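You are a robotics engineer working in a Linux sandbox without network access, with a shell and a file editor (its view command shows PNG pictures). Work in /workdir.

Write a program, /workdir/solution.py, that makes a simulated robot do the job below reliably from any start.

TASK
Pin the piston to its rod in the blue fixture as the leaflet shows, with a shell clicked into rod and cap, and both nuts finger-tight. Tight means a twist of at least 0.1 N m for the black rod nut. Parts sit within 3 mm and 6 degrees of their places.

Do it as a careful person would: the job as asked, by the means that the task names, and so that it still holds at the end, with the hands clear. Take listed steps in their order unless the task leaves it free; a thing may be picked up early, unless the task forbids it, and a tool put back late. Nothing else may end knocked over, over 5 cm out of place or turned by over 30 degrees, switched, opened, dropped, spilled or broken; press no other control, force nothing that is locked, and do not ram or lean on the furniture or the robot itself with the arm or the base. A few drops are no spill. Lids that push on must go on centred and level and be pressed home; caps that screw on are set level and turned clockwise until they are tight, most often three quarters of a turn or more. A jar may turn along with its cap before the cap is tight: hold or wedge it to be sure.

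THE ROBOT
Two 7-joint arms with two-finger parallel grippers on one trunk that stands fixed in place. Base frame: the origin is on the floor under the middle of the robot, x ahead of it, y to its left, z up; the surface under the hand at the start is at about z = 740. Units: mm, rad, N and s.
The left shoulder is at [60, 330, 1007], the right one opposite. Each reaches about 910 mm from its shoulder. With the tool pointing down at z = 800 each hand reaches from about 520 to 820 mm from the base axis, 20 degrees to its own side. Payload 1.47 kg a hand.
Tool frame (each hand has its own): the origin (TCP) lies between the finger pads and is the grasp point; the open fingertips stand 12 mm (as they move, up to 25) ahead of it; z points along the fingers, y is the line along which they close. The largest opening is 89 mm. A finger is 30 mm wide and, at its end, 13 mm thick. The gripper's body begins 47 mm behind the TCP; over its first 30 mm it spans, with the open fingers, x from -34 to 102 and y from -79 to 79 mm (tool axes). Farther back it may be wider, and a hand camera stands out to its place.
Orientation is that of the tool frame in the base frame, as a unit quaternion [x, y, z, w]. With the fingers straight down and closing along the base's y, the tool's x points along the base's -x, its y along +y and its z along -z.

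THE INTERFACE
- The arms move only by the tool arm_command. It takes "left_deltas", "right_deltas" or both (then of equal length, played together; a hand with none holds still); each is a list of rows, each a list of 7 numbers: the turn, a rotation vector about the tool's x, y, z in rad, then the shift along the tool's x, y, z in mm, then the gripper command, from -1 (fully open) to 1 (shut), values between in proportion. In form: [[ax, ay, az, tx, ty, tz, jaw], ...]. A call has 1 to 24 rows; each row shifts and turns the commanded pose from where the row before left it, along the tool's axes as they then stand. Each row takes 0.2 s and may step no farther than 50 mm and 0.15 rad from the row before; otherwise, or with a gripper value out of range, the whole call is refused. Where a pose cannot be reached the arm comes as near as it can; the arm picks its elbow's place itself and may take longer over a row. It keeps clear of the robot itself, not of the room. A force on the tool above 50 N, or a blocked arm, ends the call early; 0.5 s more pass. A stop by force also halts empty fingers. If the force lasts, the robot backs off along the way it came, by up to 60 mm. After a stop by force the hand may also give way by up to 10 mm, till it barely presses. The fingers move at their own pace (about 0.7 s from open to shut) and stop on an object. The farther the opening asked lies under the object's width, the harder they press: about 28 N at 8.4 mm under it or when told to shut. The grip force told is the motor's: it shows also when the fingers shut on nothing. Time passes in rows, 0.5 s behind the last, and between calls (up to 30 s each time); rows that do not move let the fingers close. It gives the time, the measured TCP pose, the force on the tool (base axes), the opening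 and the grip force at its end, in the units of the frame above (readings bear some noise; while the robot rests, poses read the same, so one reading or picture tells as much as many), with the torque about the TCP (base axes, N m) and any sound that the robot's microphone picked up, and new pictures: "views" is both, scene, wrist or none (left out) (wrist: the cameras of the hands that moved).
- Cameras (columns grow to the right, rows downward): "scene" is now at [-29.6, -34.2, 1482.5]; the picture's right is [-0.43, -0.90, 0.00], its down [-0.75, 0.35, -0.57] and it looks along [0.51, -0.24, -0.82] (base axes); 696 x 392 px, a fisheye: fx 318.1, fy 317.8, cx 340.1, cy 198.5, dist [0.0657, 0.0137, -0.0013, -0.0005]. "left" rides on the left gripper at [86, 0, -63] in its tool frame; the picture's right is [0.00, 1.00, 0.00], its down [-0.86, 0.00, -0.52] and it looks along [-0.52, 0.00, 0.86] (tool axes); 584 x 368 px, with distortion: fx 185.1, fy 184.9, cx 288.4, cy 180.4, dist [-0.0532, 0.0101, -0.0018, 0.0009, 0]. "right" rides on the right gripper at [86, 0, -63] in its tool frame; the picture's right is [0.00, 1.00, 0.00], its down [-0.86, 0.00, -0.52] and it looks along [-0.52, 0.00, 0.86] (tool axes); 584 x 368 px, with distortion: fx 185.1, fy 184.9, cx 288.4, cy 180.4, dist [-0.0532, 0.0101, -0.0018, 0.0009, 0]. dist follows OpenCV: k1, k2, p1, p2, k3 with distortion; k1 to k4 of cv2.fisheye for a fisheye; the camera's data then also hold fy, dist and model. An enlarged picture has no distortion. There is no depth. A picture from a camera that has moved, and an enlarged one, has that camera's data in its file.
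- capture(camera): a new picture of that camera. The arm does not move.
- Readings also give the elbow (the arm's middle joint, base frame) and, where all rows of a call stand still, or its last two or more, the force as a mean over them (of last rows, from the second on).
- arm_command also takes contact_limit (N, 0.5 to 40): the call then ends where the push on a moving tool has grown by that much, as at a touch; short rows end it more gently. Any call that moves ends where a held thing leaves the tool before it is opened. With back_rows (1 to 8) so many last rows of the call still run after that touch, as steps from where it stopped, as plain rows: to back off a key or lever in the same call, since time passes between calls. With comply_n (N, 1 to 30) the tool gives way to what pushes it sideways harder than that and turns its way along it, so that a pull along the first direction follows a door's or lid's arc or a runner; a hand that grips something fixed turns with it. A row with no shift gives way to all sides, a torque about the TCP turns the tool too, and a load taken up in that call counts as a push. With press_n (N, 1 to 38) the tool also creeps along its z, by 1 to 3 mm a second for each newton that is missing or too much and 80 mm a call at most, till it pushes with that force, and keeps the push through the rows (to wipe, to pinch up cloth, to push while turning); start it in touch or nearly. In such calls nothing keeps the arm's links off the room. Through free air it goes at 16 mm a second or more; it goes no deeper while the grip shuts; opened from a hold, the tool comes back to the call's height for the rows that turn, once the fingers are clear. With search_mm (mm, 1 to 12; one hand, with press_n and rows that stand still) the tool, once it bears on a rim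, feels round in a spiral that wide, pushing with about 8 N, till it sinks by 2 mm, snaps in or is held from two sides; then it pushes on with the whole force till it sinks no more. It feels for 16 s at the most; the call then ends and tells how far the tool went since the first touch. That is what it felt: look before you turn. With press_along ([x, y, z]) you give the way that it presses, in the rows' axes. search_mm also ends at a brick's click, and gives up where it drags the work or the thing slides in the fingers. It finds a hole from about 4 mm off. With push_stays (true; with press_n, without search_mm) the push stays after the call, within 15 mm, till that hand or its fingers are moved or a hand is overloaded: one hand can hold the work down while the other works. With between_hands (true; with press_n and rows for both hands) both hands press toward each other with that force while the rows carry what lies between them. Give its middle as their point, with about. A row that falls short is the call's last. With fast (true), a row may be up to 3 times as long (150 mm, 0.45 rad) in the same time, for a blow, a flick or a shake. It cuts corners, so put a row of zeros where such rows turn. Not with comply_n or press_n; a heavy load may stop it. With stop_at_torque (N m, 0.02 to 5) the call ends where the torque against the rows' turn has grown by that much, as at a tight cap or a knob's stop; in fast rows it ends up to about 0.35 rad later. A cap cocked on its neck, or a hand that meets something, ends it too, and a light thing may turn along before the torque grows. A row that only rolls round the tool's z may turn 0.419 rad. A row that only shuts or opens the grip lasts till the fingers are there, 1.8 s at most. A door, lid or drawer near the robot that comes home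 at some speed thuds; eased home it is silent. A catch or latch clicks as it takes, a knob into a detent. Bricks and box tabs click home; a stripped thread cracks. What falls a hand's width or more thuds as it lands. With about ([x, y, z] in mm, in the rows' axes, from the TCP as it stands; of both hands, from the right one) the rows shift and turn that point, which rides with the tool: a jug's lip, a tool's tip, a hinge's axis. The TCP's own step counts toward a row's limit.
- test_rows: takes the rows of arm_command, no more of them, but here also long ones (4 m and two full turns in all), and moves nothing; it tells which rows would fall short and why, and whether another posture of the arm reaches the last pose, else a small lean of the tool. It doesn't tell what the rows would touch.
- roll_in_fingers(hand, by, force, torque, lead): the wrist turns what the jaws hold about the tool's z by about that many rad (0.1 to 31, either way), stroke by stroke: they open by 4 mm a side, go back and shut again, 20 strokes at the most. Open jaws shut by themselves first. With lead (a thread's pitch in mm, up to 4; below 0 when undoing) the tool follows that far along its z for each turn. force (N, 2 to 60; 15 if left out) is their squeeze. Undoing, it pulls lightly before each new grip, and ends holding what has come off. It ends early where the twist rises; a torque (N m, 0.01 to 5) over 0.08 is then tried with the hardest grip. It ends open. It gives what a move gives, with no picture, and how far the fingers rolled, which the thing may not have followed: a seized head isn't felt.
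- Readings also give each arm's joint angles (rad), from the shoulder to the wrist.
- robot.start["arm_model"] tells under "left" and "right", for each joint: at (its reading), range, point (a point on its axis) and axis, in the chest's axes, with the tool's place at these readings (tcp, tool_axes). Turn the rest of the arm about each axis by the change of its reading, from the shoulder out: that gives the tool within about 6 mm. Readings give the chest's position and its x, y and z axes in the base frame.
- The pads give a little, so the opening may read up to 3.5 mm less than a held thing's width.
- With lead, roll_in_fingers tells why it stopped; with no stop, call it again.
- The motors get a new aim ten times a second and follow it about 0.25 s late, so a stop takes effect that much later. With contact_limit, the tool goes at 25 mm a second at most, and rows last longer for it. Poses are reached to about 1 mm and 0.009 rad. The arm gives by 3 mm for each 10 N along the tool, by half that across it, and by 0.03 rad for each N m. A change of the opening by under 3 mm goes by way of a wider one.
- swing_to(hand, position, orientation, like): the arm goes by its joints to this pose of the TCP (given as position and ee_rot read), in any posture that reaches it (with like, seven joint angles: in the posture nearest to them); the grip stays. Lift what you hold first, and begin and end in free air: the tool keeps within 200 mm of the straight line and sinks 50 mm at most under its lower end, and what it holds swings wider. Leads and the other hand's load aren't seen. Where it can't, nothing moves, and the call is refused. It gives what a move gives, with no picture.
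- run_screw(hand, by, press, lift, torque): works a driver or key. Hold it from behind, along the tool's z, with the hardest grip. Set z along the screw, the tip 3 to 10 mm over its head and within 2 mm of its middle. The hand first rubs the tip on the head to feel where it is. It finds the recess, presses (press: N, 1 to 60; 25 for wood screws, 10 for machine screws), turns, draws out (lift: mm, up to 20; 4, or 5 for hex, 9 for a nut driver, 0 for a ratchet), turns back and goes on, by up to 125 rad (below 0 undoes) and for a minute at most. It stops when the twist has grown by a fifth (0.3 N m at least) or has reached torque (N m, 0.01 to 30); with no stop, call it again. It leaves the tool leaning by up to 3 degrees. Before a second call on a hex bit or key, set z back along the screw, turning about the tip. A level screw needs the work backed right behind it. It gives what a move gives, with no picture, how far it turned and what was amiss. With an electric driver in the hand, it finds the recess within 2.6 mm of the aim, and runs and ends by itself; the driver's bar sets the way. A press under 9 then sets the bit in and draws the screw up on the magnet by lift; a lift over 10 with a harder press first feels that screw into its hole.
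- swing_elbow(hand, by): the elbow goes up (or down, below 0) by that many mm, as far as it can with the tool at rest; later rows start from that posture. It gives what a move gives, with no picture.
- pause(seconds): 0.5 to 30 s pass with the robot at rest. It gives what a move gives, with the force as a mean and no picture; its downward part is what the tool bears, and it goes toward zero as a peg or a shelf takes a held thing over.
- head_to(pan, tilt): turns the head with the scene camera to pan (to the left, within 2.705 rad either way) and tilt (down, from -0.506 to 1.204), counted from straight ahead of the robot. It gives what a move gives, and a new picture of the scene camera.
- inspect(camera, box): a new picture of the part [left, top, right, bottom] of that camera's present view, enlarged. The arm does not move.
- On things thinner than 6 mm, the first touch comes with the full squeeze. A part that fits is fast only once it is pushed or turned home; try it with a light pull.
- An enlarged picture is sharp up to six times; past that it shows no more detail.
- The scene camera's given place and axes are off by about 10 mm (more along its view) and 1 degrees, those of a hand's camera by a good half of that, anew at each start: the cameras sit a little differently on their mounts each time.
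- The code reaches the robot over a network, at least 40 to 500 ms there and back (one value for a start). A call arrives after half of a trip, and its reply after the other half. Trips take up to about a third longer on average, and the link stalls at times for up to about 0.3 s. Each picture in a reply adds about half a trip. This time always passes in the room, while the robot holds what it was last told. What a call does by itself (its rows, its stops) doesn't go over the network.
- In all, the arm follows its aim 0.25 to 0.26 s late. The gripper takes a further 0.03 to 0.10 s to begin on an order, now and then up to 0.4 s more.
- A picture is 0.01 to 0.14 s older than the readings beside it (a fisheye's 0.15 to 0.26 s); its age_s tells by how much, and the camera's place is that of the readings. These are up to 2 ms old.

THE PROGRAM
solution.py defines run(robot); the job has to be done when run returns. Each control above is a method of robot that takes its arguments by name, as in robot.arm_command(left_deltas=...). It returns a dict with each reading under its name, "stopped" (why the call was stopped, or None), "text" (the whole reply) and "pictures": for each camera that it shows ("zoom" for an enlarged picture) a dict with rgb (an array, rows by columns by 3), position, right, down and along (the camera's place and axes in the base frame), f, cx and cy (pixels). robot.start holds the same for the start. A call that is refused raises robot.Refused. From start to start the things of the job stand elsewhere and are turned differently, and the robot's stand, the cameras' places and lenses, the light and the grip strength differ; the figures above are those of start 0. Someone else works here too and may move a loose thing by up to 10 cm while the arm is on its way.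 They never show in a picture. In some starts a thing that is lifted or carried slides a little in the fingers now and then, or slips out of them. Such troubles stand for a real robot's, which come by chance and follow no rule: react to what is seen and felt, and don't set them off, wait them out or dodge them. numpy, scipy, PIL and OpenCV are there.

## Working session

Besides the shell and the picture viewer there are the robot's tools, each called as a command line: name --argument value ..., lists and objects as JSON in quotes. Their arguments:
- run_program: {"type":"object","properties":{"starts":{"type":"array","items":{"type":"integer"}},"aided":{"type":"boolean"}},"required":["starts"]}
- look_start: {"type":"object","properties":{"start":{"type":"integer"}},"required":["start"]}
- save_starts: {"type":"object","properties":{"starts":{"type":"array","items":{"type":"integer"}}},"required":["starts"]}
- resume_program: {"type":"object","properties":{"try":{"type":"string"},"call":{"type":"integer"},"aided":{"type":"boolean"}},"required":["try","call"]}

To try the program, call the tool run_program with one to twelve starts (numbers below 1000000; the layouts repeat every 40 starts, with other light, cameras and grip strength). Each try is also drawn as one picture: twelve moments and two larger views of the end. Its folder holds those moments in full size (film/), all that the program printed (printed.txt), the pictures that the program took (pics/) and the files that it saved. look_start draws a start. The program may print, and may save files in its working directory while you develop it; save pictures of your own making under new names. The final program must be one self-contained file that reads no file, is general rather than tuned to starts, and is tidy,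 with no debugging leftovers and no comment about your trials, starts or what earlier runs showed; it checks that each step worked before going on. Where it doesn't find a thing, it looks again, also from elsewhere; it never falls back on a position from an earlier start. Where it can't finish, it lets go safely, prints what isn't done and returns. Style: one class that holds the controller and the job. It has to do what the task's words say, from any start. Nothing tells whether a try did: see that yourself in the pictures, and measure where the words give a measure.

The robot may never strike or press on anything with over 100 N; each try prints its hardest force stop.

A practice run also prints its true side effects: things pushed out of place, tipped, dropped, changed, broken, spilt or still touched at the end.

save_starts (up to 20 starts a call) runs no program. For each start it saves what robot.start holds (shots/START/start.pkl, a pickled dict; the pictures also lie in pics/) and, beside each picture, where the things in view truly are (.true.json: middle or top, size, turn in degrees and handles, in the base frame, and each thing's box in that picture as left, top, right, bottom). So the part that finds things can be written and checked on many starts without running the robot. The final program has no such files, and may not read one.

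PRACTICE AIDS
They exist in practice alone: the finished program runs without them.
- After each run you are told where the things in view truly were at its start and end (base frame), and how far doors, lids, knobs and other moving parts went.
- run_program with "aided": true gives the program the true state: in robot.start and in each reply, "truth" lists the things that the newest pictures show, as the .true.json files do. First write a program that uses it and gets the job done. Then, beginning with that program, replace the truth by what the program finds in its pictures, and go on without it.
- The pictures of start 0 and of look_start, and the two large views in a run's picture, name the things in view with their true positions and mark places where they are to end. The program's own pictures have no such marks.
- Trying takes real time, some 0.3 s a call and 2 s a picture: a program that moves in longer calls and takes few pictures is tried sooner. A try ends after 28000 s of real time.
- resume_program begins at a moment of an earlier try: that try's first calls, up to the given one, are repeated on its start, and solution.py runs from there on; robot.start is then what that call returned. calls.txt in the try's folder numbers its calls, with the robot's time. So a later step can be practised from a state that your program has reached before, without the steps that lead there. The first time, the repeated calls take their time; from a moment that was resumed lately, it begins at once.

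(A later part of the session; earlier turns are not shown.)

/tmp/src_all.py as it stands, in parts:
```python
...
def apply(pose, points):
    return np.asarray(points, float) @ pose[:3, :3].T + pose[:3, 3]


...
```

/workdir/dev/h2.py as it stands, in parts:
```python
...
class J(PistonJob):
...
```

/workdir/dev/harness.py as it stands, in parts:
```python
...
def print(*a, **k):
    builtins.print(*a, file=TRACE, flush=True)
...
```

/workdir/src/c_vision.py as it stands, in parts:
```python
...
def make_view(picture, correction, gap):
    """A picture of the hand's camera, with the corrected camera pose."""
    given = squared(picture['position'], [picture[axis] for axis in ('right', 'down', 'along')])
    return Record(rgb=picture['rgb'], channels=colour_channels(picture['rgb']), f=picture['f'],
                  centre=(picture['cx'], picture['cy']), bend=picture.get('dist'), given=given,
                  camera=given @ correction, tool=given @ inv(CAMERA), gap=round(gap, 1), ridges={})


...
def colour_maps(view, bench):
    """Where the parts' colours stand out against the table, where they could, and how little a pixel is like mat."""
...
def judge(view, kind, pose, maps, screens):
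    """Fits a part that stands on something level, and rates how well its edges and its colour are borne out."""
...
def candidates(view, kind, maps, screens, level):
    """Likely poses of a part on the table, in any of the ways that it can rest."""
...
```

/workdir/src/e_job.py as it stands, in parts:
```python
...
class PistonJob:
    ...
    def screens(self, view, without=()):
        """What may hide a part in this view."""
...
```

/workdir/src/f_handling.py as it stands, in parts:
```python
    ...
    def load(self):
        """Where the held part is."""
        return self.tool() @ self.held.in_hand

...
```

```bash
cd /workdir && cat src/g_steps.py src/h_whole.py src/z_run.py
```

```text
    # ------------------------------------------------------------ fitting parts

    def placed(self, place):
        """The part that has been brought to a place, if any."""
        return next((part for part in self.parts if part.place == place), None)

    def spare(self, name):
        """A loose part of that name, if possible one that is in sight."""
        return min((part for part in self.loose(seen=False) if part.name == name), key=lambda part: part.pose is None)

    def fetch(self, part, place, path, grips=None, host=None):
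        """Clears a path of loose things and brings the part to its start."""
        paths = np.array([path])
        for other in [other for other in self.loose() if other not in (part, host) and
                      clearance(densify(paths, 15), part.kind.boxes, gather([(other.kind.boxes, other.pose)])).min() < 8]:
            self.clear_away(other)
        if part.place:
            self.take_back(part, path, grips)
        elif not self.bring(part, paths, grips):
            raise RuntimeError(f'the {part.name} cannot be gripped as it must be')
        self.check_grip()
        try:
            self.carry(paths)
        finally:
            if norm((self.load() - path[0])[:2, 3]) < 20:   # should it slip here, it may fall into its place
                part.place, part.pose = place, path[-1]
        self.check_grip()

    def insert(self, pose, along, mouth, enough):
        """Slides the held part along a direction to within enough of a pose.

        Where it meets the rim at the mouth, so far before that pose, it is tried again a little aside.
        """
        def left():
            return (pose - self.load())[:3, 3] @ along

        for up, aside in 1.4 * np.array([(0, 0), (1, 0), (-1, 0), (0, 1), (0, -1), (1, 1), (1, -1), (-1, 1), (-1, -1)]):
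            target = frame(up * np.cross(along, pose[:3, Y]) + aside * pose[:3, Y]) @ pose
            self.glide(self.aim(frame(-(mouth + 4) * along) @ target))
            if self.feel(self.aim(target), 5) and enough < left() < mouth - 4:
                self.feel(self.aim(target), 12)
            if left() < enough:
                return
            self.move(frame((left() - mouth - 4) * along) @ self.aimed, step=5)
            self.check_load()
            self.check_grip()
        raise RuntimeError(f'the {self.held.name} does not go in')

    def confirm(self, part, spread, moves):
        """Gives the pose of a part that was brought to its place; if it is not there, it counts as loose again."""
        seen = self.measure(part, spread, moves)
        if seen.share < 0.65:
            part.pose, part.place, self.surveyed = None, None, False
            raise RuntimeError(f'the {part.name} is not where it was set')
        return seen.pose

    def sits(self, part, seat):
        """Whether a look shows the part on its seat; it is sought all along its way in."""
        if not part.place:
            return False
        way_in, spread, limits = SEATS[part.name]
        stances = [(azimuth, tilt, distance) for distance in (210, 260) for tilt in (45, 30) for azimuth in (0, -25)]
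        self.face(apply(seat, part.kind.middle), stances)
        part.pose = seat
        part.pose = self.confirm(part, spread, densify(np.array([[np.eye(4), shift(*way_in)]]), 7)[0])
        error = abs(untwist(inv(seat) @ part.pose))
        return (np.r_[error[:3], np.degrees(error[3:])] < limits).all()

    def leave(self, part, seat):
        """Lets go of the part and makes sure that it sits."""
        self.release()
        self.back_off()
        if not self.sits(part, seat):
            raise RuntimeError(f'the {part.name} does not sit right')

    def join(self, host, part, pose):
        host.kind = joined(host.kind, part.kind, pose)
        self.parts.remove(part)

    # ------------------------------------------------------------ the leaflet's steps

    def make_room(self):
        """Moves aside the parts that could hardly be got at once the rod stands in the fixture."""
        loose = self.loose()
        self.parts += [Record(kind=part.kind, pose=self.bench @ seat) for part, seat in
                       ((self.piston, PISTON_SEAT), (self.rod, ROD_SEAT))]
        costs = [self.picks(part, loose).cost for part in loose]
        del self.parts[-2:]
        for part, cost in zip(loose, costs):
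            if part.name in ('cap', 'shell', 'nut') and (cost < 11).sum() < 3:
                self.clear_away(part)
                self.survey()

    def seat_piston(self):
        piston, seat = self.piston, self.bench @ PISTON_SEAT
        if self.sits(piston, seat):
            return
        self.fetch(piston, 'at the stop', [seat @ shift(-75, 0, 42), seat @ shift(-62, 0, 2), seat @ shift(-1, 0, 1.5)])
        self.move(self.aim(seat @ shift(-62, 0, 2)), step=15)
        self.glide(self.aim(seat @ shift(-35, 0, 1.8)))
        self.feel(self.aim(seat @ shift(-5, 0, 1.8)), 12, step=4)
        self.feel(shift(z=-5) @ self.aimed, 3, step=1)
        self.feel(shift(x=12) @ self.aimed, 8, step=1)
        if offset(self.load(), seat)[0] > 6:
            raise RuntimeError('the piston does not come to its stop')
        self.leave(piston, seat)

    def seat_rod(self):
        rod, seat = self.rod, self.bench @ ROD_SEAT
        if self.sits(rod, seat):
            return
        if self.mishaps and not rod.place:
            self.seat_piston()
        self.fetch(rod, 'on the arms', [seat @ shift(-50, 0, 52), seat @ shift(0, 0, 45), seat])
        self.move(self.aim(seat @ shift(0, 0, 45)), step=15)
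        x, y, _ = apply(inv(seat), self.piston.pose[:3, 3])
        for aside in (0, 1.3, -1.3, 2.6, -2.6):
            lean = turn(Y, -np.degrees((x + aside) / ROD_LENGTH))
            self.glide(self.aim(seat @ shift(0, y / 2, 32) @ lean))
            if not self.feel(self.aim(seat @ shift(0, y / 2, 14) @ lean), 4):
                break
        self.feel(self.aim(seat @ shift(0, y / 2, -4) @ lean), 6)
        if offset(self.load(), seat)[0] > 3:
            self.check_load()
        if offset(self.load(), seat)[0] > 5:
            raise RuntimeError('the rod does not go down between the bosses')
        self.leave(rod, seat)

    def pin_seat(self):
        return frame(apply(self.piston.pose @ inv(PISTON_SEAT), PIN_SEAT[:3, 3]), self.bench[:3, :3])

    def seat_pin(self):
        pin, seat = self.pin, self.pin_seat() @ shift(-24)
        if self.sits(pin, seat):
            return
        self.fetch(pin, 'in the bore', [seat @ shift(-63, 0, 20), seat @ shift(-48), seat @ shift(-1)], 'end')
        self.move(self.aim(seat @ shift(-48)), step=15)
        self.insert(seat, seat[:3, X], mouth=34, enough=5)
        self.leave(pin, seat)

    def push_pin(self):
        pin, seat = self.pin, self.pin_seat()
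        push = self.approach(pin, [pin.pose @ shift(-12), seat @ shift(-6.5)], pin_pushes())
        self.glide(self.way_out[0])
        self.way_out.append(self.way_out[0] @ shift(z=-STANDOFF))
        self.feel(seat @ shift(6.5) @ push, 15)
        pushed = self.tool() @ inv(push)
        self.back_off()
        if apply(inv(seat), pushed[:3, 3])[X] < -4.5:
            raise RuntimeError('the pin does not go home')
        pin.pose = seat

    def set_shell(self, host, spread):
        shell, below = self.spare('shell'), host.pose
        self.fetch(shell, host.name, [below @ shift(z=70), below @ shift(z=6.5)], 'edges', host)
        host.pose = below
        self.locate(host, spread)
        self.glide(self.aim(host.pose @ shift(z=15)))
        self.snapped = False
        self.feel(self.aim(host.pose), 3, step=1)
        if offset(self.load(), host.pose)[0] > 12:
            raise RuntimeError(f'the shell does not go into the {host.name}')
        self.release()
        self.back_off()

    def click_shell(self, host, spread):
        """Sets a shell into the hollow of the rod or the cap and presses it home with the shut fingertips."""
        if not self.placed(host.name):
            self.set_shell(host, spread)
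        shell = self.placed(host.name)
        shell.pose = host.pose @ shift(z=1)
        press = self.approach(shell, lowering(host.pose[None])[0], presses(SHELL_DEPTH))
        self.locate(host, spread)
        shell.pose = host.pose @ shift(z=1)
        self.confirm(shell, (1, 1, 1, 5, 1, 1), [np.eye(4)])
        for force in (5, 8, 14, 20, 8, 30):
            self.glide(host.pose @ shift(z=8) @ press)
            self.feel(host.pose @ shift(z=-5 - force / 3) @ press, force)
            self.move(*self.way_out, step=15)
            self.locate(host, spread)
            if self.snapped:
                self.join(host, shell, np.eye(4))
                return
        raise RuntimeError(f'the shell has not clicked into the {host.name}')

    def line_rod(self):
        self.click_shell(self.rod, HUNG)

    def line_cap(self):
        cap = self.cap
        if cap.pose is None:
            raise RuntimeError('the cap is not to be seen')
        if not self.placed(cap.name):
            shell = self.spare('shell')
            edges = [grip for grip in shell.kind.grips if grip.name == 'edges']
            costs = [self.options(shell, lowering(shift(z=height) @ cap.pose[None]), grips).cost.min()
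                     for height, grips in ((6.5, edges), (0, presses(SHELL_DEPTH)))]
            if cap.pose[Z, Z] < 0.9 or max(costs) > 12:
                self.clear_away(cap)
                self.survey()
        self.click_shell(cap, ON_TABLE)

    def seat_cap(self):
        cap, rod = self.cap, self.rod
        if not self.sits(cap, rod.pose @ OVERTURNED):
            self.fetch(cap, 'on the studs', [shift(z=60) @ rod.pose @ OVERTURNED, rod.pose @ OVERTURNED])
            self.locate(rod, HUNG)
            self.insert(shift(z=-4) @ rod.pose @ OVERTURNED, -rod.pose[:3, Z], mouth=STUD_LENGTH + 4, enough=6.5)
            self.leave(cap, rod.pose @ OVERTURNED)
        self.join(rod, cap, OVERTURNED)

    def nut_seat(self, stud):
        return self.rod.pose @ shift(0, STUD_SPREAD if stud == 'left' else -STUD_SPREAD, CAP_HEIGHT)

    def set_nut(self, stud):
        """Slips a nut over the stud's tip, down to where the thread begins."""
        nut = self.spare('nut')
        self.fetch(nut, stud, [self.nut_seat(stud) @ shift(z=height) for height in (LIFT, THREAD)], 'flats')
        self.locate(self.rod, HUNG)
        start = self.nut_seat(stud) @ shift(z=THREAD)
        self.glide(self.aim(start @ shift(z=10)))
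        self.feel(self.aim(start @ shift(z=-4)), 2, step=1)
        if (self.load() - start)[Z, 3] > 2:
            self.press((0, 0, -1), 4, 0.6, search_mm=4)
            if (self.load() - start)[Z, 3] > 2.5:
                raise RuntimeError(f'the nut does not go onto the {stud} stud')
        self.release()
        self.back_off()
        nut.pose = start

    def settle_nut(self, stud):
        """Taps a nut that may have come to lie askew on the stud's tip, so that it slides down to the thread."""
        top = self.nut_seat(stud) @ shift(z=THREAD + NUT_HEIGHT)
        press = self.approach(self.placed(stud), lowering(top[None])[0], presses(0))
        self.feel(top @ shift(z=-2) @ press, 3)
        self.back_off()

    def nut_height(self, stud):
        """How high the nut on this stud is seen above the cap."""
        moves = [shift(z=height) @ turn(Z, angle) for height in (0, -4, 4) for angle in (0, 20, 40)]
        return (self.confirm(self.placed(stud), (0.7, 0.7, 2, 0.3, 0.3, 20), moves) - self.nut_seat(stud))[Z, 3]

    def screw_nut(self, stud):
        """Runs a nut down its stud until the twist at the wrist shows that it is tight."""
        if not self.placed(stud):
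            self.set_nut(stud)
        elif self.mishaps:
            self.settle_nut(stud)
        nut, seat = self.placed(stud), self.nut_seat(stud)
        flats = [grip for grip in nut.kind.grips if grip.name == 'flats']
        grip = self.approach(nut, lowering(nut.pose[None])[0], flats)
        height = self.nut_height(stud)
        if abs(height - (nut.pose - seat)[Z, 3]) < 2.5:
            height = (nut.pose - seat)[Z, 3]
        self.glide(seat @ shift(z=height + 12) @ grip)
        for _ in range(6):
            if self.feel(seat @ shift(z=height) @ grip, 5):
                raise RuntimeError(f'the fingers met something on their way to the {stud} nut')
            self.act('roll_in_fingers', hand='right', by=min(18, (height + 1) * 2 * np.pi / PITCH), lead=PITCH,
                     torque=TIGHT)
            height = max(0.0, height - self.reply['fingers rolled'] * PITCH / (2 * np.pi))
            nut.pose, report = seat @ shift(z=height), self.reply['text']
            if 'stopped' in report:
                break
        self.set_gap(24)
        self.back_off()
        if self.nut_height(stud) > 2.5 or 'rose to the torque' not in report:
            raise RuntimeError(f'the {stud} nut is not tight')
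        nut.pose = seat

    # ------------------------------------------------------------ the whole job

    def get_ready(self):
        self.find_bench()
        self.park_left_arm()
        self.calibrate()

    def tidy_up(self):
        """Looks round, and lays parts that have fallen onto something back on the mat, the topmost first."""
        for _ in range(3):
            strays = sorted(self.survey(), key=lambda part: -apply(part.pose, part.kind.middle)[Z])
            if not any(part.pose is not None and self.clear_away(part, nested=False) for part in strays):
                return

    def attempt(self, step):
        """Tries a step until it works, freeing the hand and looking round again after each mishap."""
        for self.mishaps in range(TRIES):
            try:
                if step != self.get_ready:
                    self.recover()
                    self.tidy_up()
                step()
                return True
            except Exception as trouble:
                print(f'Trouble: {trouble}.')
                self.distrust_grip()
        return False

    def stand_clear(self):
        """Lets go of what is still held and lifts the hand well away from the work."""
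        for _ in range(3):
            try:
                self.recover()
                self.overlook(*LOOKOUTS[0])
                return
            except Exception as trouble:
                print(f'Trouble: {trouble}.')
        self.held = None
        self.set_gap(WIDEST)

    def work(self):
        steps = {'finding the fixture': self.get_ready, 'making room': self.make_room,
                 'seating the piston': self.seat_piston,
                 'hanging the rod': self.seat_rod, 'setting the pin in': self.seat_pin,
                 'pushing the pin home': self.push_pin, "clicking in the rod's shell": self.line_rod,
                 "clicking in the cap's shell": self.line_cap, 'fitting the cap': self.seat_cap,
                 'tightening the left nut': lambda: self.screw_nut('left'),
                 'tightening the right nut': lambda: self.screw_nut('right'),
                 'checking the left nut': lambda: self.screw_nut('left')}
        left = list(steps)
        while left and self.attempt(steps[left[0]]):
            left.pop(0)
        if self.bench is not None:
            self.stand_clear()
        print(f"Not done: {', '.join(left)}." if left else 'The job is done.')


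def run(robot):
    PistonJob(robot).work()
```

View /tmp/v.png

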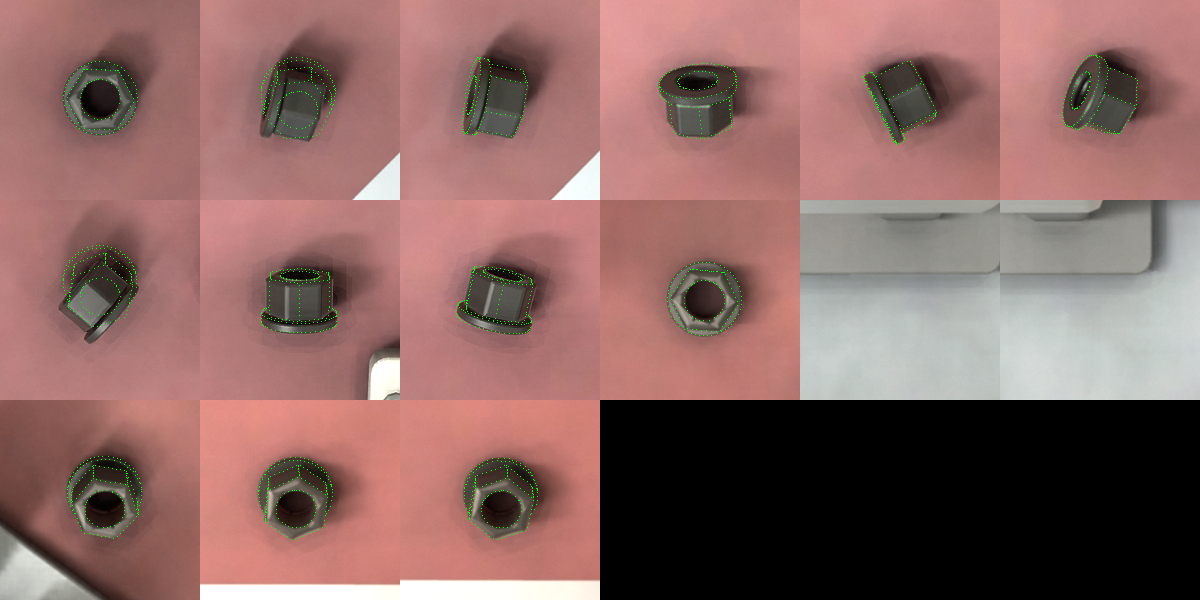

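```bash
cd /workdir && cat src/c_vision.py
```

```text
# ---------------------------------------------------------------- pictures

def colour_channels(rgb):
    """Brightness, redness and yellowness, on scales that make differences independent of the exposure."""
    light = np.log(cv2.GaussianBlur(rgb.astype(np.float32), (0, 0), 0.8) + 20)
    return np.dstack([light.mean(2), 2 * (light[..., 0] - light[..., 1]), 2 * (light[..., 1] - light[..., 2])])


def make_view(picture, correction, gap):
    """A picture of the hand's camera, with the corrected camera pose."""
    given = squared(picture['position'], [picture[axis] for axis in ('right', 'down', 'along')])
    return Record(rgb=picture['rgb'], channels=colour_channels(picture['rgb']), f=picture['f'],
                  centre=(picture['cx'], picture['cy']), bend=picture.get('dist'), given=given,
                  camera=given @ correction, tool=given @ inv(CAMERA), gap=round(gap, 1), ridges={})


def project(view, points):
    local = apply(inv(view.camera), points)
    flat = local[..., :2] / np.maximum(local[..., 2:], 1e-3)
    if view.bend is not None:
        square = np.minimum((flat ** 2).sum(-1, keepdims=True), 9)
        flat = flat * (1 + view.bend[0] * square + view.bend[1] * square ** 2)
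    return flat * view.f + view.centre


def inside(view, pixels, border=4):
    return ((pixels > border) & (pixels < np.array(view.rgb.shape[1::-1]) - 1 - border)).all(-1)


def sample(image, pixels, how=cv2.INTER_LINEAR):
    pixels = pixels.astype(np.float32)
    return cv2.remap(image, pixels[..., 0], pixels[..., 1], how, borderMode=cv2.BORDER_REPLICATE)


def magnification(view, point):
    """Pixels for each mm at that point."""
    return view.f / max(apply(inv(view.camera), point)[Z], 20)


def expected_edges(view, shape, pose, step, screens):
    """Where the shape's edges should show: their points, pixels and normals in the picture."""
    points, directions = outline(shape, pose, view.camera[:3, 3], step, screens)
    pixels = project(view, points)
    along = project(view, points + 0.1 * directions) - pixels
    normals = along[:, ::-1] * (-1, 1) / np.maximum(norm(along, axis=1), 1e-9)[:, None]
    keep = inside(view, pixels)
    return points[keep], pixels[keep], normals[keep]


def nearest_edges(view, pixels, normals, reach):
    """For each expected edge: how far along its normal the likeliest real one lies, and how strong that is."""
    steps = np.arange(-int(reach) - 3, int(reach) + 4)
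    across = pixels[:, None] + steps[:, None] * normals[:, None]
    along = normals[:, None, ::-1] * (1.5, -1.5)
    profile = sum(sample(view.channels, across + side * along, cv2.INTER_CUBIC) for side in (-1, 0, 1)) / 3
    slope = norm(profile[:, 2:] - profile[:, :-2], axis=2) / 2
    before, here, after = slope[:, :-2], slope[:, 1:-1], slope[:, 2:]
    peak = (here >= before) & (here > after) & (here > 0.012)
    place = np.where(peak, steps[2:-2] + 0.5 * (before - after) / np.minimum(before - 2 * here + after, -1e-9), 0)
    merit = peak * np.minimum(here, 0.1) ** 0.7 * np.exp(-2 * (place / reach) ** 2)
    best = np.arange(len(pixels)), merit.argmax(1)
    return place[best], here[best] * peak[best]


def ridge_maps(view, shrink):
    """Edge strength in twelve directions, in a picture shrunk by that factor."""
    if shrink not in view.ridges:
        small = cv2.GaussianBlur(view.channels, (0, 0), 0.5 * shrink)[::shrink, ::shrink]
        down, right = np.gradient(small, axis=(0, 1))
        slopes = np.array([norm(np.cos(a) * right + np.sin(a) * down, axis=2) for a in np.arange(12) * np.pi / 12])
        ridges = np.maximum(slopes - 1.5 * np.roll(slopes, 6, axis=0) - 0.01, 0)
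        view.ridges[shrink] = (ridges / (ridges + 0.06)).astype(np.float32)
    return view.ridges[shrink]


def slide(view, shape, pose, reach, screens=(), plane=None):
    """Slides the shape (within the plane that has this normal) to where its edges fit best. Gives pose and merit."""
    middle = apply(pose, shape.points.mean(0))
    scale = magnification(view, middle)
    shrink = max(2, int(round(0.8 * scale)))
    size = norm(np.ptp(shape.points, axis=0))
    _, pixels, normals = expected_edges(view, shape, pose, max(1.5, size / 30), screens)
    if len(pixels) < 12:
        return pose, 0.0
    ridges, span = ridge_maps(view, shrink), int(reach * scale / shrink) + 1
    columns, rows = np.round(pixels / shrink).astype(int).T
    directions = np.round(np.arctan2(normals[:, 1], normals[:, 0]) * 12 / np.pi).astype(int) % 12
    total = np.zeros((2 * span + 1, 2 * span + 1), np.float32)
    for direction, row, column in zip(directions, rows, columns):
        top, left = max(0, span - row), max(0, span - column)
        window = ridges[direction, row - span + top:row + span + 1, column - span + left:column + span + 1]
        total[top:top + window.shape[0], left:left + window.shape[1]] += window
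    row, column = np.unravel_index(total.argmax(), total.shape)
    pixel = project(view, middle) + shrink * np.array([column - span, row - span])
    eye, ray = view.camera[:3, 3], view.camera[:3, :3] @ np.r_[(pixel - view.centre) / view.f, 1]
    plane = ray if plane is None else plane
    return frame(eye + ray * ((middle - eye) @ plane) / (ray @ plane) - middle) @ pose, total.max() / len(pixels)


def fit(views, shape, pose, spread, screens=(), basis=None, reaches=(1.6, 0.9, 0.5, 0.4)):
    """Refines a pose on the edges in the views.

    spread tells how far (mm, degrees) the pose may be off along and about the axes of basis. The result holds the
    pose, the share of the expected edges that were found, how many there were, and the weight of the measurement.
    """
    middle = apply(pose, shape.points.mean(0))
    basis = frame(middle) if basis is None else basis
    prior = np.diag(1 / np.r_[spread[:3], np.radians(spread[3:])] ** 2)
    size = norm(np.ptp(shape.points, axis=0))
    step, credit = np.clip(size / 70, 0.5, 2), min(12 * size, 1500)
    total, result = np.zeros(6), Record(pose=pose, share=0.0, count=0, weight=np.zeros((6, 6)))
    for reach in reaches:
        slopes, misses, strengths, limits = [], [], [], []
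        for view in views:
            points, pixels, normals = expected_edges(view, shape, result.pose, step, screens(view))
            if len(points) < 12:
                continue
            scale = magnification(view, middle)
            miss, strength = nearest_edges(view, pixels, normals, max(reach * scale, 2))
            local = apply(inv(view.camera), points)
            push = np.c_[normals, -(normals * local[:, :2]).sum(1) / local[:, 2]] * view.f / local[:, 2:] / scale
            push = push @ view.camera[:3, :3].T @ basis[:3, :3]
            slopes.append(np.c_[push, np.cross(apply(inv(basis), points), push)])
            misses.append(miss / scale)
            strengths.append(strength)
            limits.append(np.full(len(miss), max(0.45, 1.3 / scale)))
        if not slopes:
            return result
        slopes, misses, strengths, limits = map(np.concatenate, (slopes, misses, strengths, limits))
        change = np.zeros(6)
        for _ in range(5):
            trust = np.minimum(strengths / 0.06, 1) / (1 + ((misses - slopes @ change) / (reach / 2.5)) ** 2)
            weighted = slopes.T * trust * credit / max(len(trust), 100)
            change = np.linalg.solve(weighted @ slopes + prior, weighted @ misses - prior @ total)
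        total += change
        found = (strengths > 0.02) & (abs(misses - slopes @ change) < limits)
        result = Record(pose=basis @ twist(total) @ inv(basis) @ pose, share=found.mean(), count=len(found),
                        weight=weighted @ slopes)
    return result


def find_mat(view):
    """Where the fixture stands, judged by the red mat; None if no mat shows."""
    cell, rim = 4, 8
    xs, ys = np.arange(100, 1000, cell), np.arange(-900, 300, cell)
    points = np.stack(np.broadcast_arrays(xs[:, None], ys, TABLE), -1)
    pixels = project(view, points)
    light, red, _ = np.moveaxis(sample(view.channels, pixels), -1, 0)
    votes = np.where(red > 0.4, 1, -1) * (inside(view, pixels) & (light > np.log(55)))
    mat = np.ones(((MAT[1] - MAT[0]) // cell, (MAT[3] - MAT[2]) // cell))
    pattern = np.pad(mat, rim, constant_values=-1).astype(np.float32)
    merit = cv2.matchTemplate(votes.astype(np.float32), pattern, cv2.TM_CCORR)
    i, j = np.unravel_index(merit.argmax(), merit.shape)
    return shift(xs[i + rim] - MAT[0], ys[j + rim] - MAT[2], TABLE) if merit.max() > 0.35 * mat.size else None


def solve_camera(sightings, fingers, bench):
    """The camera's true place on the hand and the fixture's pose, from fits of the fixture and the fingers.

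    Each fit is a (view, result) pair whose weight refers to the axes of the thing that was fitted.
    """
    def whitener(result, noise):
        scatter = inv(result.weight + 1e-3 * np.eye(6)) + np.diag(np.repeat(noise, 3) ** 2)
        return inv(np.linalg.cholesky(scatter))

    def errors(values):
        correction, fixture = twist(values[:6]), bench @ twist(values[6:])
        rows = [values / np.array([8, 8, 8, 0.015, 0.015, 0.015, 50, 50, 0.3, 1e-4, 1e-4, 0.05])]
        for pairs, noise in ((sightings, (0.3, 0.0007)), (fingers, (0.1, 0.002))):
            for view, result in pairs:
                seen = view.given @ correction @ inv(view.camera) @ result.pose
                rows.append(whitener(result, noise) @ untwist(inv(view.tool if pairs is fingers else fixture) @ seen))
        return np.concatenate(rows)

    bench = frame((*bench[:2, 3], TABLE)) @ turn(Z, np.degrees(untwist(bench)[5]))
    values = np.zeros(12)
    for _ in range(4):
        now = errors(values)
        slopes = np.array([errors(values + 1e-5 * unit) - now for unit in np.eye(12)]).T / 1e-5
        values -= np.linalg.lstsq(slopes, now, rcond=None)[0]
    return twist(values[:6]), bench @ twist(values[6:]), np.sqrt(np.mean(errors(values) ** 2))


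def join_views(views):
    """One picture made of enlarged ones that were taken from the same place."""
    f = max(view.f for view in views)
    corners = np.concatenate([(np.array([(0, 0), view.rgb.shape[1::-1]]) - view.centre) * f / view.f for view in views])
    centre, size = -corners.min(0), tuple(np.ptp(corners, axis=0).astype(int).tolist())
    total = 0
    for view in views:
        scale = f / view.f
        rows, columns = (np.minimum(np.arange(n), np.arange(n)[::-1]) + 1e-3 for n in view.rgb.shape[:2])
        weighted = np.dstack([view.rgb, np.ones(view.rgb.shape[:2])]) * np.minimum(rows[:, None], columns)[..., None]
        total = total + cv2.warpAffine(weighted, np.c_[scale * np.eye(2), centre - scale * np.array(view.centre)], size)
    rgb = (total[..., :3] / np.maximum(total[..., 3:], 1e-6)).astype(np.uint8)
    return Record(**{**vars(views[0]), 'rgb': rgb, 'channels': colour_channels(rgb), 'f': f, 'centre': centre,
                     'ridges': {}})


def silhouette(view, shape, pose, grow):
    """A window of the picture, the pixels in it that the shape covers, and these grown by so many pixels."""
    pixels = np.round(project(view, apply(pose, shape.points))).astype(np.int32)
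    low = np.clip(pixels.min(0) - grow, 0, np.array(view.rgb.shape[1::-1]) - 1)
    high = np.clip(pixels.max(0) + grow + 1, low + 1, view.rgb.shape[1::-1])
    mask = np.zeros((high - low)[::-1], np.uint8)
    for corners in (pixels - low).astype(np.int32)[shape.faces]:
        cv2.fillConvexPoly(mask, corners, 1)
    return np.s_[low[1]:high[1], low[0]:high[0]], mask > 0, cv2.dilate(mask, np.ones((2 * grow + 1,) * 2)) > 0


def blank_out(maps, view, shape, pose):
    window, _, grown = silhouette(view, shape, pose, 3)
    for marks in maps.values():
        marks[window][grown] = 0


def on_plane(view, pixels, level):
    """Where the rays through the pixels meet a level plane."""
    rays = np.insert((pixels - view.centre) / view.f, 2, 1, axis=-1) @ view.camera[:3, :3].T
    return view.camera[:3, 3] + rays * (level - view.camera[Z, 3]) / np.minimum(rays[..., 2:], -1e-3)


def colour_maps(view, bench):
    """Where the parts' colours stand out against the table, where they could, and how little a pixel is like mat."""
    pixels = np.dstack(np.indices(view.rgb.shape[:2])[::-1])
    x, y, _ = np.moveaxis(apply(inv(bench), on_plane(view, pixels, bench[Z, 3])), -1, 0)
    free = (view.rgb.any(-1) & (x > MAT[0] + 2) & (x < MAT[1] - 2) & (y > MAT[2] + 2)
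            & (y < np.where(abs(x) < 43, 316, 276)))
    on_mat, beside = free & (y < MAT[3] - 2), free & (y > MAT[3] + 18)
    reddish = view.channels[on_mat & (view.channels[..., 1] > 0.4)]
    mat = np.median(reddish, 0) if len(reddish) else (np.median(view.channels[..., 0]) - 0.25, 0.6, 0.05)
    light, red, yellow = np.moveaxis(view.channels - mat, -1, 0)
    dark = light < (np.median(light[beside]) if beside.any() else 0.4) - 0.25
    copper = free & (red > -0.4) & (yellow > 0.27)
    shown = on_mat | (free & dark) | copper
    steel = shown & (red < -0.35)
    pale = np.clip(1.25 * np.minimum(light, 0) - 5 * red - 0.6, -0.6, 1)
    return dict(steel=steel, copper=copper, both=steel | copper, black=steel | shown & (light < -0.6), shown=shown,
                mat=on_mat, pale=pale)


def judge(view, kind, pose, maps, screens):
    """Fits a part that stands on something level, and rates how well its edges and its colour are borne out."""
    result = fit([view], kind.shape, pose, (3, 3, 0.2, 0.2, 0.2, 6), lambda _: screens,
                 reaches=(*np.geomspace(max(3, kind.size / 30), 2, 3), 1.3, 1))
    window, body, grown = silhouette(view, kind.shape, result.pose, 6)
    colour, shown, rim = maps[kind.colour][window], maps['shown'][window], grown & ~body
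    cover = (colour & body).sum() / max((shown & body).sum(), 0.5 * body.sum(), 1)
    result.merit = result.share * cover * (1 - (colour & rim).sum() / max(rim.sum(), 1))
    return result


def candidates(view, kind, maps, screens, level):
    """Likely poses of a part on the table, in any of the ways that it can rest."""
    size = kind.size * view.f / (view.camera[Z, 3] - level)
    near, around = (cv2.blur(maps[kind.colour].astype(np.float32), (int(share * size),) * 2) for share in (0.6, 1.4))
    density = near - around
    for _ in range(kind.spots):
        row, column = np.unravel_index(density.argmax(), density.shape)
        if density[row, column] < 0.04:
            return
        cv2.circle(density, (int(column), int(row)), int(0.6 * size), 0, -1)
        for rank, rest in enumerate(kind.rests + kind.falls):
            middle = apply(rest, kind.middle)
            spot = on_plane(view, np.array([column, row]), level + middle[Z]) - (0, 0, middle[Z])
            tries = [slide(view, kind.shape, frame(spot) @ turn(Z, yaw) @ shift(*-middle[:2]) @ rest, 0.3 * kind.size,
                           screens, plane=np.eye(3)[Z]) for yaw in headings(kind, rest, min(15, 900 / kind.size))]
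            for pose, _ in sorted(tries, key=lambda found: -found[1])[:2]:
                yield pose, rank


def without(view, things):
    """The view with these (shape, pose) pairs blacked out."""
    rgb = view.rgb.copy()
    for thing in things:
        blank_out(dict(rgb=rgb), view, *thing)
    return Record(**{**vars(view), 'rgb': rgb, 'ridges': {}})


def changes(view, earlier, level):
    """Positive where the view differs from an earlier one from that place, negative where not, 0 where unknown."""
    there = project(earlier, on_plane(view, np.dstack(np.indices(view.rgb.shape[:2])[::-1]), level))
    old, near = sample(earlier.channels, there), np.ones((5, 5))
    old += np.median(view.channels - old, (0, 1))
    excess = np.maximum(view.channels - cv2.dilate(old, near), cv2.erode(old, near) - view.channels).max(2)
    known = sample(earlier.rgb, there).any(2) & view.rgb.any(2) & inside(earlier, there)
    return np.clip(10 * (excess - 0.18), -0.6, 1) * cv2.erode(known.astype(np.uint8), near, iterations=2)


def tumble(views, marks, kind, bench, random):
    """Poses, turned any way, in which a part covers most of what is marked in the views, each with its mean mark."""
    corners = kind.shape.points[kind.shape.faces] - kind.middle
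    areas = norm(np.cross(corners[:, 1] - corners[:, 0], corners[:, 2] - corners[:, 0]), axis=1) / 2
    skin = random.dirichlet((1, 1, 1), (500, 1)) @ corners[random.choice(len(areas), 500, p=areas / areas.sum())]
    shrinks = [np.sqrt(areas.sum() / 500) * view.f / (view.camera[Z, 3] - bench[Z, 3]) for view in views]
    marks = [np.pad(cv2.resize(mark.astype(np.float32), None, None, 1 / shrink, 1 / shrink, cv2.INTER_AREA), 1)
             for mark, shrink in zip(marks, shrinks)]

    def covered(points, maps):
        total = count = 0
        for view, mark, shrink in zip(views, maps, shrinks):
            pixels = (project(view, points) / shrink + 1).astype(int)
            cells = np.sort(np.ravel_multi_index((pixels[..., 1], pixels[..., 0]), mark.shape, mode='clip'))
            fresh = np.diff(cells, prepend=-1) != 0
            total, count = total + (mark.ravel()[cells] * fresh).sum(-1), count + fresh.sum(-1)
        return total, count

    spots = apply(bench, random.uniform((-295, -227, 0), (170, 320, 180), (300000, 1, 3)))
    merit = covered(spots, [np.sqrt(cv2.GaussianBlur(mark.clip(0), (0, 0), 3)) for mark in marks])[0]
    for _ in range(6):
        places, turns = spots[[merit.argmax()] * 100, 0], Rotation.from_quat(random.normal(size=(100, 4))).as_matrix()
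        merit[norm(spots[:, 0] - places[0], axis=1) < 15 + 0.25 * kind.size] = 0
        for keep, spread in zip(np.geomspace(100, 5, 20).round().astype(int), np.geomspace(0.6, 0.05, 20)):
            size = len(places), 600 // len(places), 6
            steps = random.normal(0, spread, size) * (random.random(size) < 0.6)
            steps[:, 0] = 0
            places = places[:, None] + 0.2 * kind.size * steps[..., :3]
            turns = turns[:, None] @ Rotation.from_rotvec(steps[..., 3:].reshape(-1, 3)).as_matrix().reshape(
                len(turns), -1, 3, 3)
            total, count = covered(skin[:, 0] @ turns.swapaxes(2, 3) + places[:, :, None], marks)
            chains = np.argsort(-total.max(1))[:keep]
            best = chains, total.argmax(1)[chains]
            places, turns = places[best], turns[best]
        for place, axes, cover in zip(places, turns, (total / count)[best]):
            yield frame(place, axes) @ frame(-kind.middle), cover
```

```bash
cd /workdir && grep -n "def nut_kind" -A32 src/b_models.py; grep -n "def headings" -A12 src/*.py; grep -n "def right_side_up" -A8 src/*.py;  grep -n "def settled" -A14 src/*.py
```

```text
261:def nut_kind():
262-    pieces = [post([(8.4, 0), (8.4, 2.1)], count=20), post([(7.42, 2.1), (7.42, NUT_HEIGHT)], count=6),
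263-              post([(4.4, 10.5), (4.4, 10.6)]), post([(4.4, -0.05), (4.4, 0.05)])]
264-    offered = []
265-    for angle in range(-24, 25, 8):
266-        offered += grips(turn(Z, angle), 13, (0, 0, 4.5), (0,), (0,), cost=abs(angle) / 10, name='flats')
267-        offered += corner_grips(turn(Z, angle), 13, (0, 0, 2.5), range(15, 61, 9), 1 + abs(angle) / 10)
268-    on_flat, on_corner = turn(X, 103), turn(X, 96.6) @ turn(Z, 30)
269-    for rest, point in ((on_flat, (0, -1, -5.5)), (on_corner, (0, -1, -5.5)), (OVERTURNED, (0, 0, -8))):
270-        for higher in (0, 2.5):
271-            offered += turned_back(rest, corner_grips(ALONG_X, 16.8, np.add(point, (0, 0, higher)), range(-45, 46, 15),
272-                                                      2.5 + higher, ahead=11))
273-    return part_kind(pieces, [block(-8.5, 8.5, -8.5, 8.5, 0, 2.2), block(-7.5, 7.5, -7, 7, 0, 10.5)],
274-                     [UPRIGHT, OVERTURNED, on_flat], offered, [on_corner], range(0, 360, 60), 'black', spots=12)
src/b_models.py:149:def headings(kind, rest, step):
src/b_models.py-150-    """The turns about the vertical that give a part, resting this way, all of its different poses."""
src/b_models.py-151-    span = 360 / len(kind.symmetry) if abs(rest[Z, Z]) > 0.9 else 360
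src/b_models.py-152-    return np.linspace(0, span, int(np.ceil(span / step)), endpoint=False)
src/b_models.py-153-
src/b_models.py-154-
src/b_models.py-155-def settled(kind, pose, level):
src/b_models.py-156-    """The pose set exactly flat on a level surface, if the part rests on that."""
src/b_models.py-157-    up = pose[Z, :3].round()
src/b_models.py-158-    if norm(up - pose[Z, :3]) > 0.15 or abs(apply(pose, kind.shape.points)[:, Z].min() - level) > 4:
src/b_models.py-159-        return pose
src/b_models.py-160-    return resting(kind.shape, pose @ twist(np.r_[0, 0, 0, np.cross(up, pose[Z, :3])]), level)
src/b_models.py-161-
src/b_models.py:145:def right_side_up(kind, pose):
src/b_models.py-146-    return pose[Z, :3] @ kind.rests[0][Z, :3] > 0.9
src/b_models.py-147-
src/b_models.py-148-
src/b_models.py-149-def headings(kind, rest, step):
src/b_models.py-150-    """The turns about the vertical that give a part, resting this way, all of its different poses."""
src/b_models.py-151-    span = 360 / len(kind.symmetry) if abs(rest[Z, Z]) > 0.9 else 360
src/b_models.py-152-    return np.linspace(0, span, int(np.ceil(span / step)), endpoint=False)
src/b_models.py-153-
src/b_models.py:155:def settled(kind, pose, level):
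src/b_models.py-156-    """The pose set exactly flat on a level surface, if the part rests on that."""
src/b_models.py-157-    up = pose[Z, :3].round()
src/b_models.py-158-    if norm(up - pose[Z, :3]) > 0.15 or abs(apply(pose, kind.shape.points)[:, Z].min() - level) > 4:
src/b_models.py-159-        return pose
src/b_models.py-160-    return resting(kind.shape, pose @ twist(np.r_[0, 0, 0, np.cross(up, pose[Z, :3])]), level)
src/b_models.py-161-
src/b_models.py-162-
src/b_models.py-163-ALONG_X, ALONG_Y = turn(Z, 90), np.eye(4)
src/b_models.py-164-UPRIGHT, ON_FACE, OVERTURNED = np.eye(4), turn(Y, 90), turn(Y, 180)
src/b_models.py-165-ALL_ROUND = range(-180, 180, 10)
src/b_models.py-166-
src/b_models.py-167-
src/b_models.py-168-def piston_kind():
src/b_models.py-169-    crown = lathe([(0.1, 0), (36, 0), (36, 15.65), (28.85, 15.65), (28.85, 11.15), (0.1, 11.15)], Z, count=36)
```

```bash
cd /workdir && cat > dev/v_5.py <<'E'
exec(open('/workdir/dev/h2.py').read().split("if __name__")[0])
for run,n in (('035_start15',605),('035_start28',1192),('035_start15',641),('035_start15',69),('035_start23',53)):
    L=pickle.load(open(f'runs/{run}/log.pkl','rb')); files=sorted((f for f in glob.glob(f'runs/{run}/pics/*.png') if not f.split('/')[-1].startswith('000')),key=lambda f:int(f.split('/')[-1].split('_')[0]))
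    for k,l in enumerate(L):
        if l['n']==n and l['tag']=='over':
            v=make_view(dict(l['pic'],rgb=cv2.imread(files[k])[...,::-1].copy()),l['correction'],l['gap'])
            j=J(l); p=[p for p in j.parts if p.name=='nut' and p.pose is None][0]
            maps=colour_maps(v,j.bench); scr=j.screens(v,without=[p]); print(run,n)
            for pose,rank in candidates(v,p.kind,maps,scr,j.bench[2,3]):
                r=judge(v,p.kind,pose,maps,scr)
                if r.merit>0.12: print('  ',rank,apply(inv(j.bench)@r.pose,p.kind.middle).round(1),r.pose[:3,2].round(2),f'{r.share:.2f} {r.merit:.2f}')
E
OMP_NUM_THREADS=1 python3 dev/v_5.py
```

```text
035_start15 605
   0 [-260.1  107.3    5.3] [-0. -0.  1.] 0.52 0.35
   0 [-259.5  104.4    5.3] [0. 0. 1.] 0.55 0.32
   1 [-259.5  104.6    5.3] [-0.  0. -1.] 0.55 0.36
   1 [-259.2  104.2    5.3] [ 0.  0. -1.] 0.53 0.34
   2 [-260.8  108.4    7.5] [ 0.95  0.24 -0.22] 0.55 0.30
   2 [-260.4  109.     7.5] [ 0.88  0.42 -0.22] 0.48 0.27
   3 [-259.2  106.8    8. ] [ 0.86  0.49 -0.11] 0.61 0.33
   3 [-258.5  107.5    8. ] [-0.89 -0.45 -0.11] 0.77 0.46
035_start28 1192
   0 [-53.9 -33.2   5.3] [-0.  0.  1.] 0.38 0.25
   0 [-52.5 -33.6   5.3] [-0.  0.  1.] 0.25 0.16
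   1 [-52.7 -35.2   5.3] [-0.  0. -1.] 0.31 0.20
   1 [-52.7 -35.8   5.3] [-0.  0. -1.] 0.36 0.24
   2 [-52.8 -37.2   7.5] [ 0.01 -0.97 -0.23] 0.56 0.41
   2 [-54.2 -34.7   7.5] [-0.97  0.   -0.22] 0.48 0.30
   3 [-54.9 -34.8   8. ] [-0.99  0.03 -0.11] 0.49 0.35
   3 [-54.1 -37.9   8. ] [-0.01 -0.99 -0.12] 0.45 0.29
   0 [-111.8  -58.4    5.3] [0. 0. 1.] 0.61 0.44
   0 [-111.8  -58.     5.3] [0. 0. 1.] 0.57 0.42
   1 [-110.3  -60.2    5.3] [-0.  0. -1.] 0.59 0.40
   1 [-110.3  -60.2    5.3] [ 0.  0. -1.] 0.58 0.40
   2 [-113.1  -56.3    7.5] [ 0.97  0.   -0.22] 0.79 0.46
   2 [-112.1  -56.4    7.5] [ 0.96  0.17 -0.22] 0.74 0.42
   3 [-112.3  -58.8    8. ] [ 0.99  0.01 -0.12] 0.68 0.41
   3 [-111.5  -58.9    8. ] [ 0.98  0.15 -0.12] 0.75 0.49
   1 [-130.8  -84.     5.3] [-0. -0. -1.] 0.37 0.13
   1 [-131.3  -83.6    5.3] [-0. -0. -1.] 0.40 0.15
   2 [-144.1  -80.     7.5] [ 0.04 -0.97 -0.22] 0.47 0.23
   3 [-138.8  -78.     8. ] [ 0.03 -0.99 -0.12] 0.51 0.16
   3 [-131.8  -82.2    8. ] [ 0.99  0.01 -0.12] 0.45 0.16
   0 [-152.8  -94.4    5.3] [-0.  0.  1.] 0.82 0.29
   0 [-152.5  -94.5    5.3] [-0.  0.  1.] 0.76 0.26
   1 [-144.9  -83.7    5.3] [ 0. -0. -1.] 0.41 0.12
   1 [-144.8  -83.6    5.3] [ 0.  0. -1.] 0.44 0.13
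   2 [-151.8  -94.6    7.5] [-0.09  0.97 -0.22] 0.73 0.24
035_start15 641
   0 [-259.8  106.9    5.3] [-0. -0.  1.] 0.56 0.36
   0 [-259.2  104.2    5.3] [0. 0. 1.] 0.54 0.32
   1 [-258.9  104.4    5.3] [ 0.  0. -1.] 0.53 0.34
   1 [-258.8  104.3    5.3] [ 0.  0. -1.] 0.57 0.37
   2 [-259.   102.8    7.5] [ 0.94  0.25 -0.22] 0.64 0.34
   2 [-258.3  108.5    7.5] [-0.94 -0.24 -0.22] 0.56 0.32
   3 [-258.1  107.3    8. ] [-0.89 -0.45 -0.11] 0.80 0.49
   3 [-258.9  106.6    8. ] [ 0.87  0.48 -0.11] 0.62 0.31
035_start15 69
   0 [ -58.7 -165.4    5.3] [-0. -0.  1.] 0.96 0.83
   0 [ -58.7 -165.4    5.3] [-0.  0.  1.] 0.96 0.82
   1 [ -58.7 -165.5    5.2] [ 0. -0. -1.] 0.69 0.57
   1 [ -58.7 -165.5    5.2] [ 0. -0. -1.] 0.69 0.56
   2 [ -58.  -165.8    7.5] [-0.97 -0.   -0.23] 0.59 0.40
   2 [ -57.4 -168.9    7.5] [-0.95  0.24 -0.22] 0.48 0.25
   3 [ -60.  -168.7    8. ] [ 0.97  0.2  -0.11] 0.54 0.29
   3 [ -60.2 -163.7    8. ] [ 0.95 -0.29 -0.12] 0.50 0.27
035_start23 53
   0 [-264.8  -95.2    5.3] [-0. -0.  1.] 0.95 0.82
   0 [-264.8  -95.1    5.3] [-0. -0.  1.] 0.93 0.79
   1 [-262.3  -95.     5.3] [-0.  0. -1.] 0.66 0.52
   1 [-262.3  -95.1    5.3] [-0. -0. -1.] 0.64 0.51
   2 [-263.7  -95.2    7.5] [-0.94 -0.25 -0.23] 0.53 0.44
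   2 [-262.1  -96.2    7.5] [-0.81  0.54 -0.23] 0.54 0.34
   3 [-263.1  -96.8    8. ] [ 0.65  0.75 -0.12] 0.62 0.35
   3 [-262.6  -97.9    8. ] [-0.98  0.13 -0.11] 0.52 0.30
   0 [-223.2 -140.8    5.3] [-0.  0.  1.] 1.00 0.36
   0 [-223.  -140.7    5.3] [-0.  0.  1.] 1.00 0.35
   1 [-222.1 -139.     5.3] [ 0. -0. -1.] 0.94 0.37
   1 [-225.6 -142.9    5.3] [ 0. -0. -1.] 1.00 0.31
   2 [-228.4 -147.7    7.5] [-0.44 -0.87 -0.22] 0.87 0.19
   2 [-232.8 -151.3    7.5] [ 0.9  -0.36 -0.22] 0.90 0.19
   1 [-233.2 -154.5    5.3] [-0. -0. -1.] 1.00 0.29
   1 [-233.1 -154.4    5.3] [-0. -0. -1.] 1.00 0.28
```

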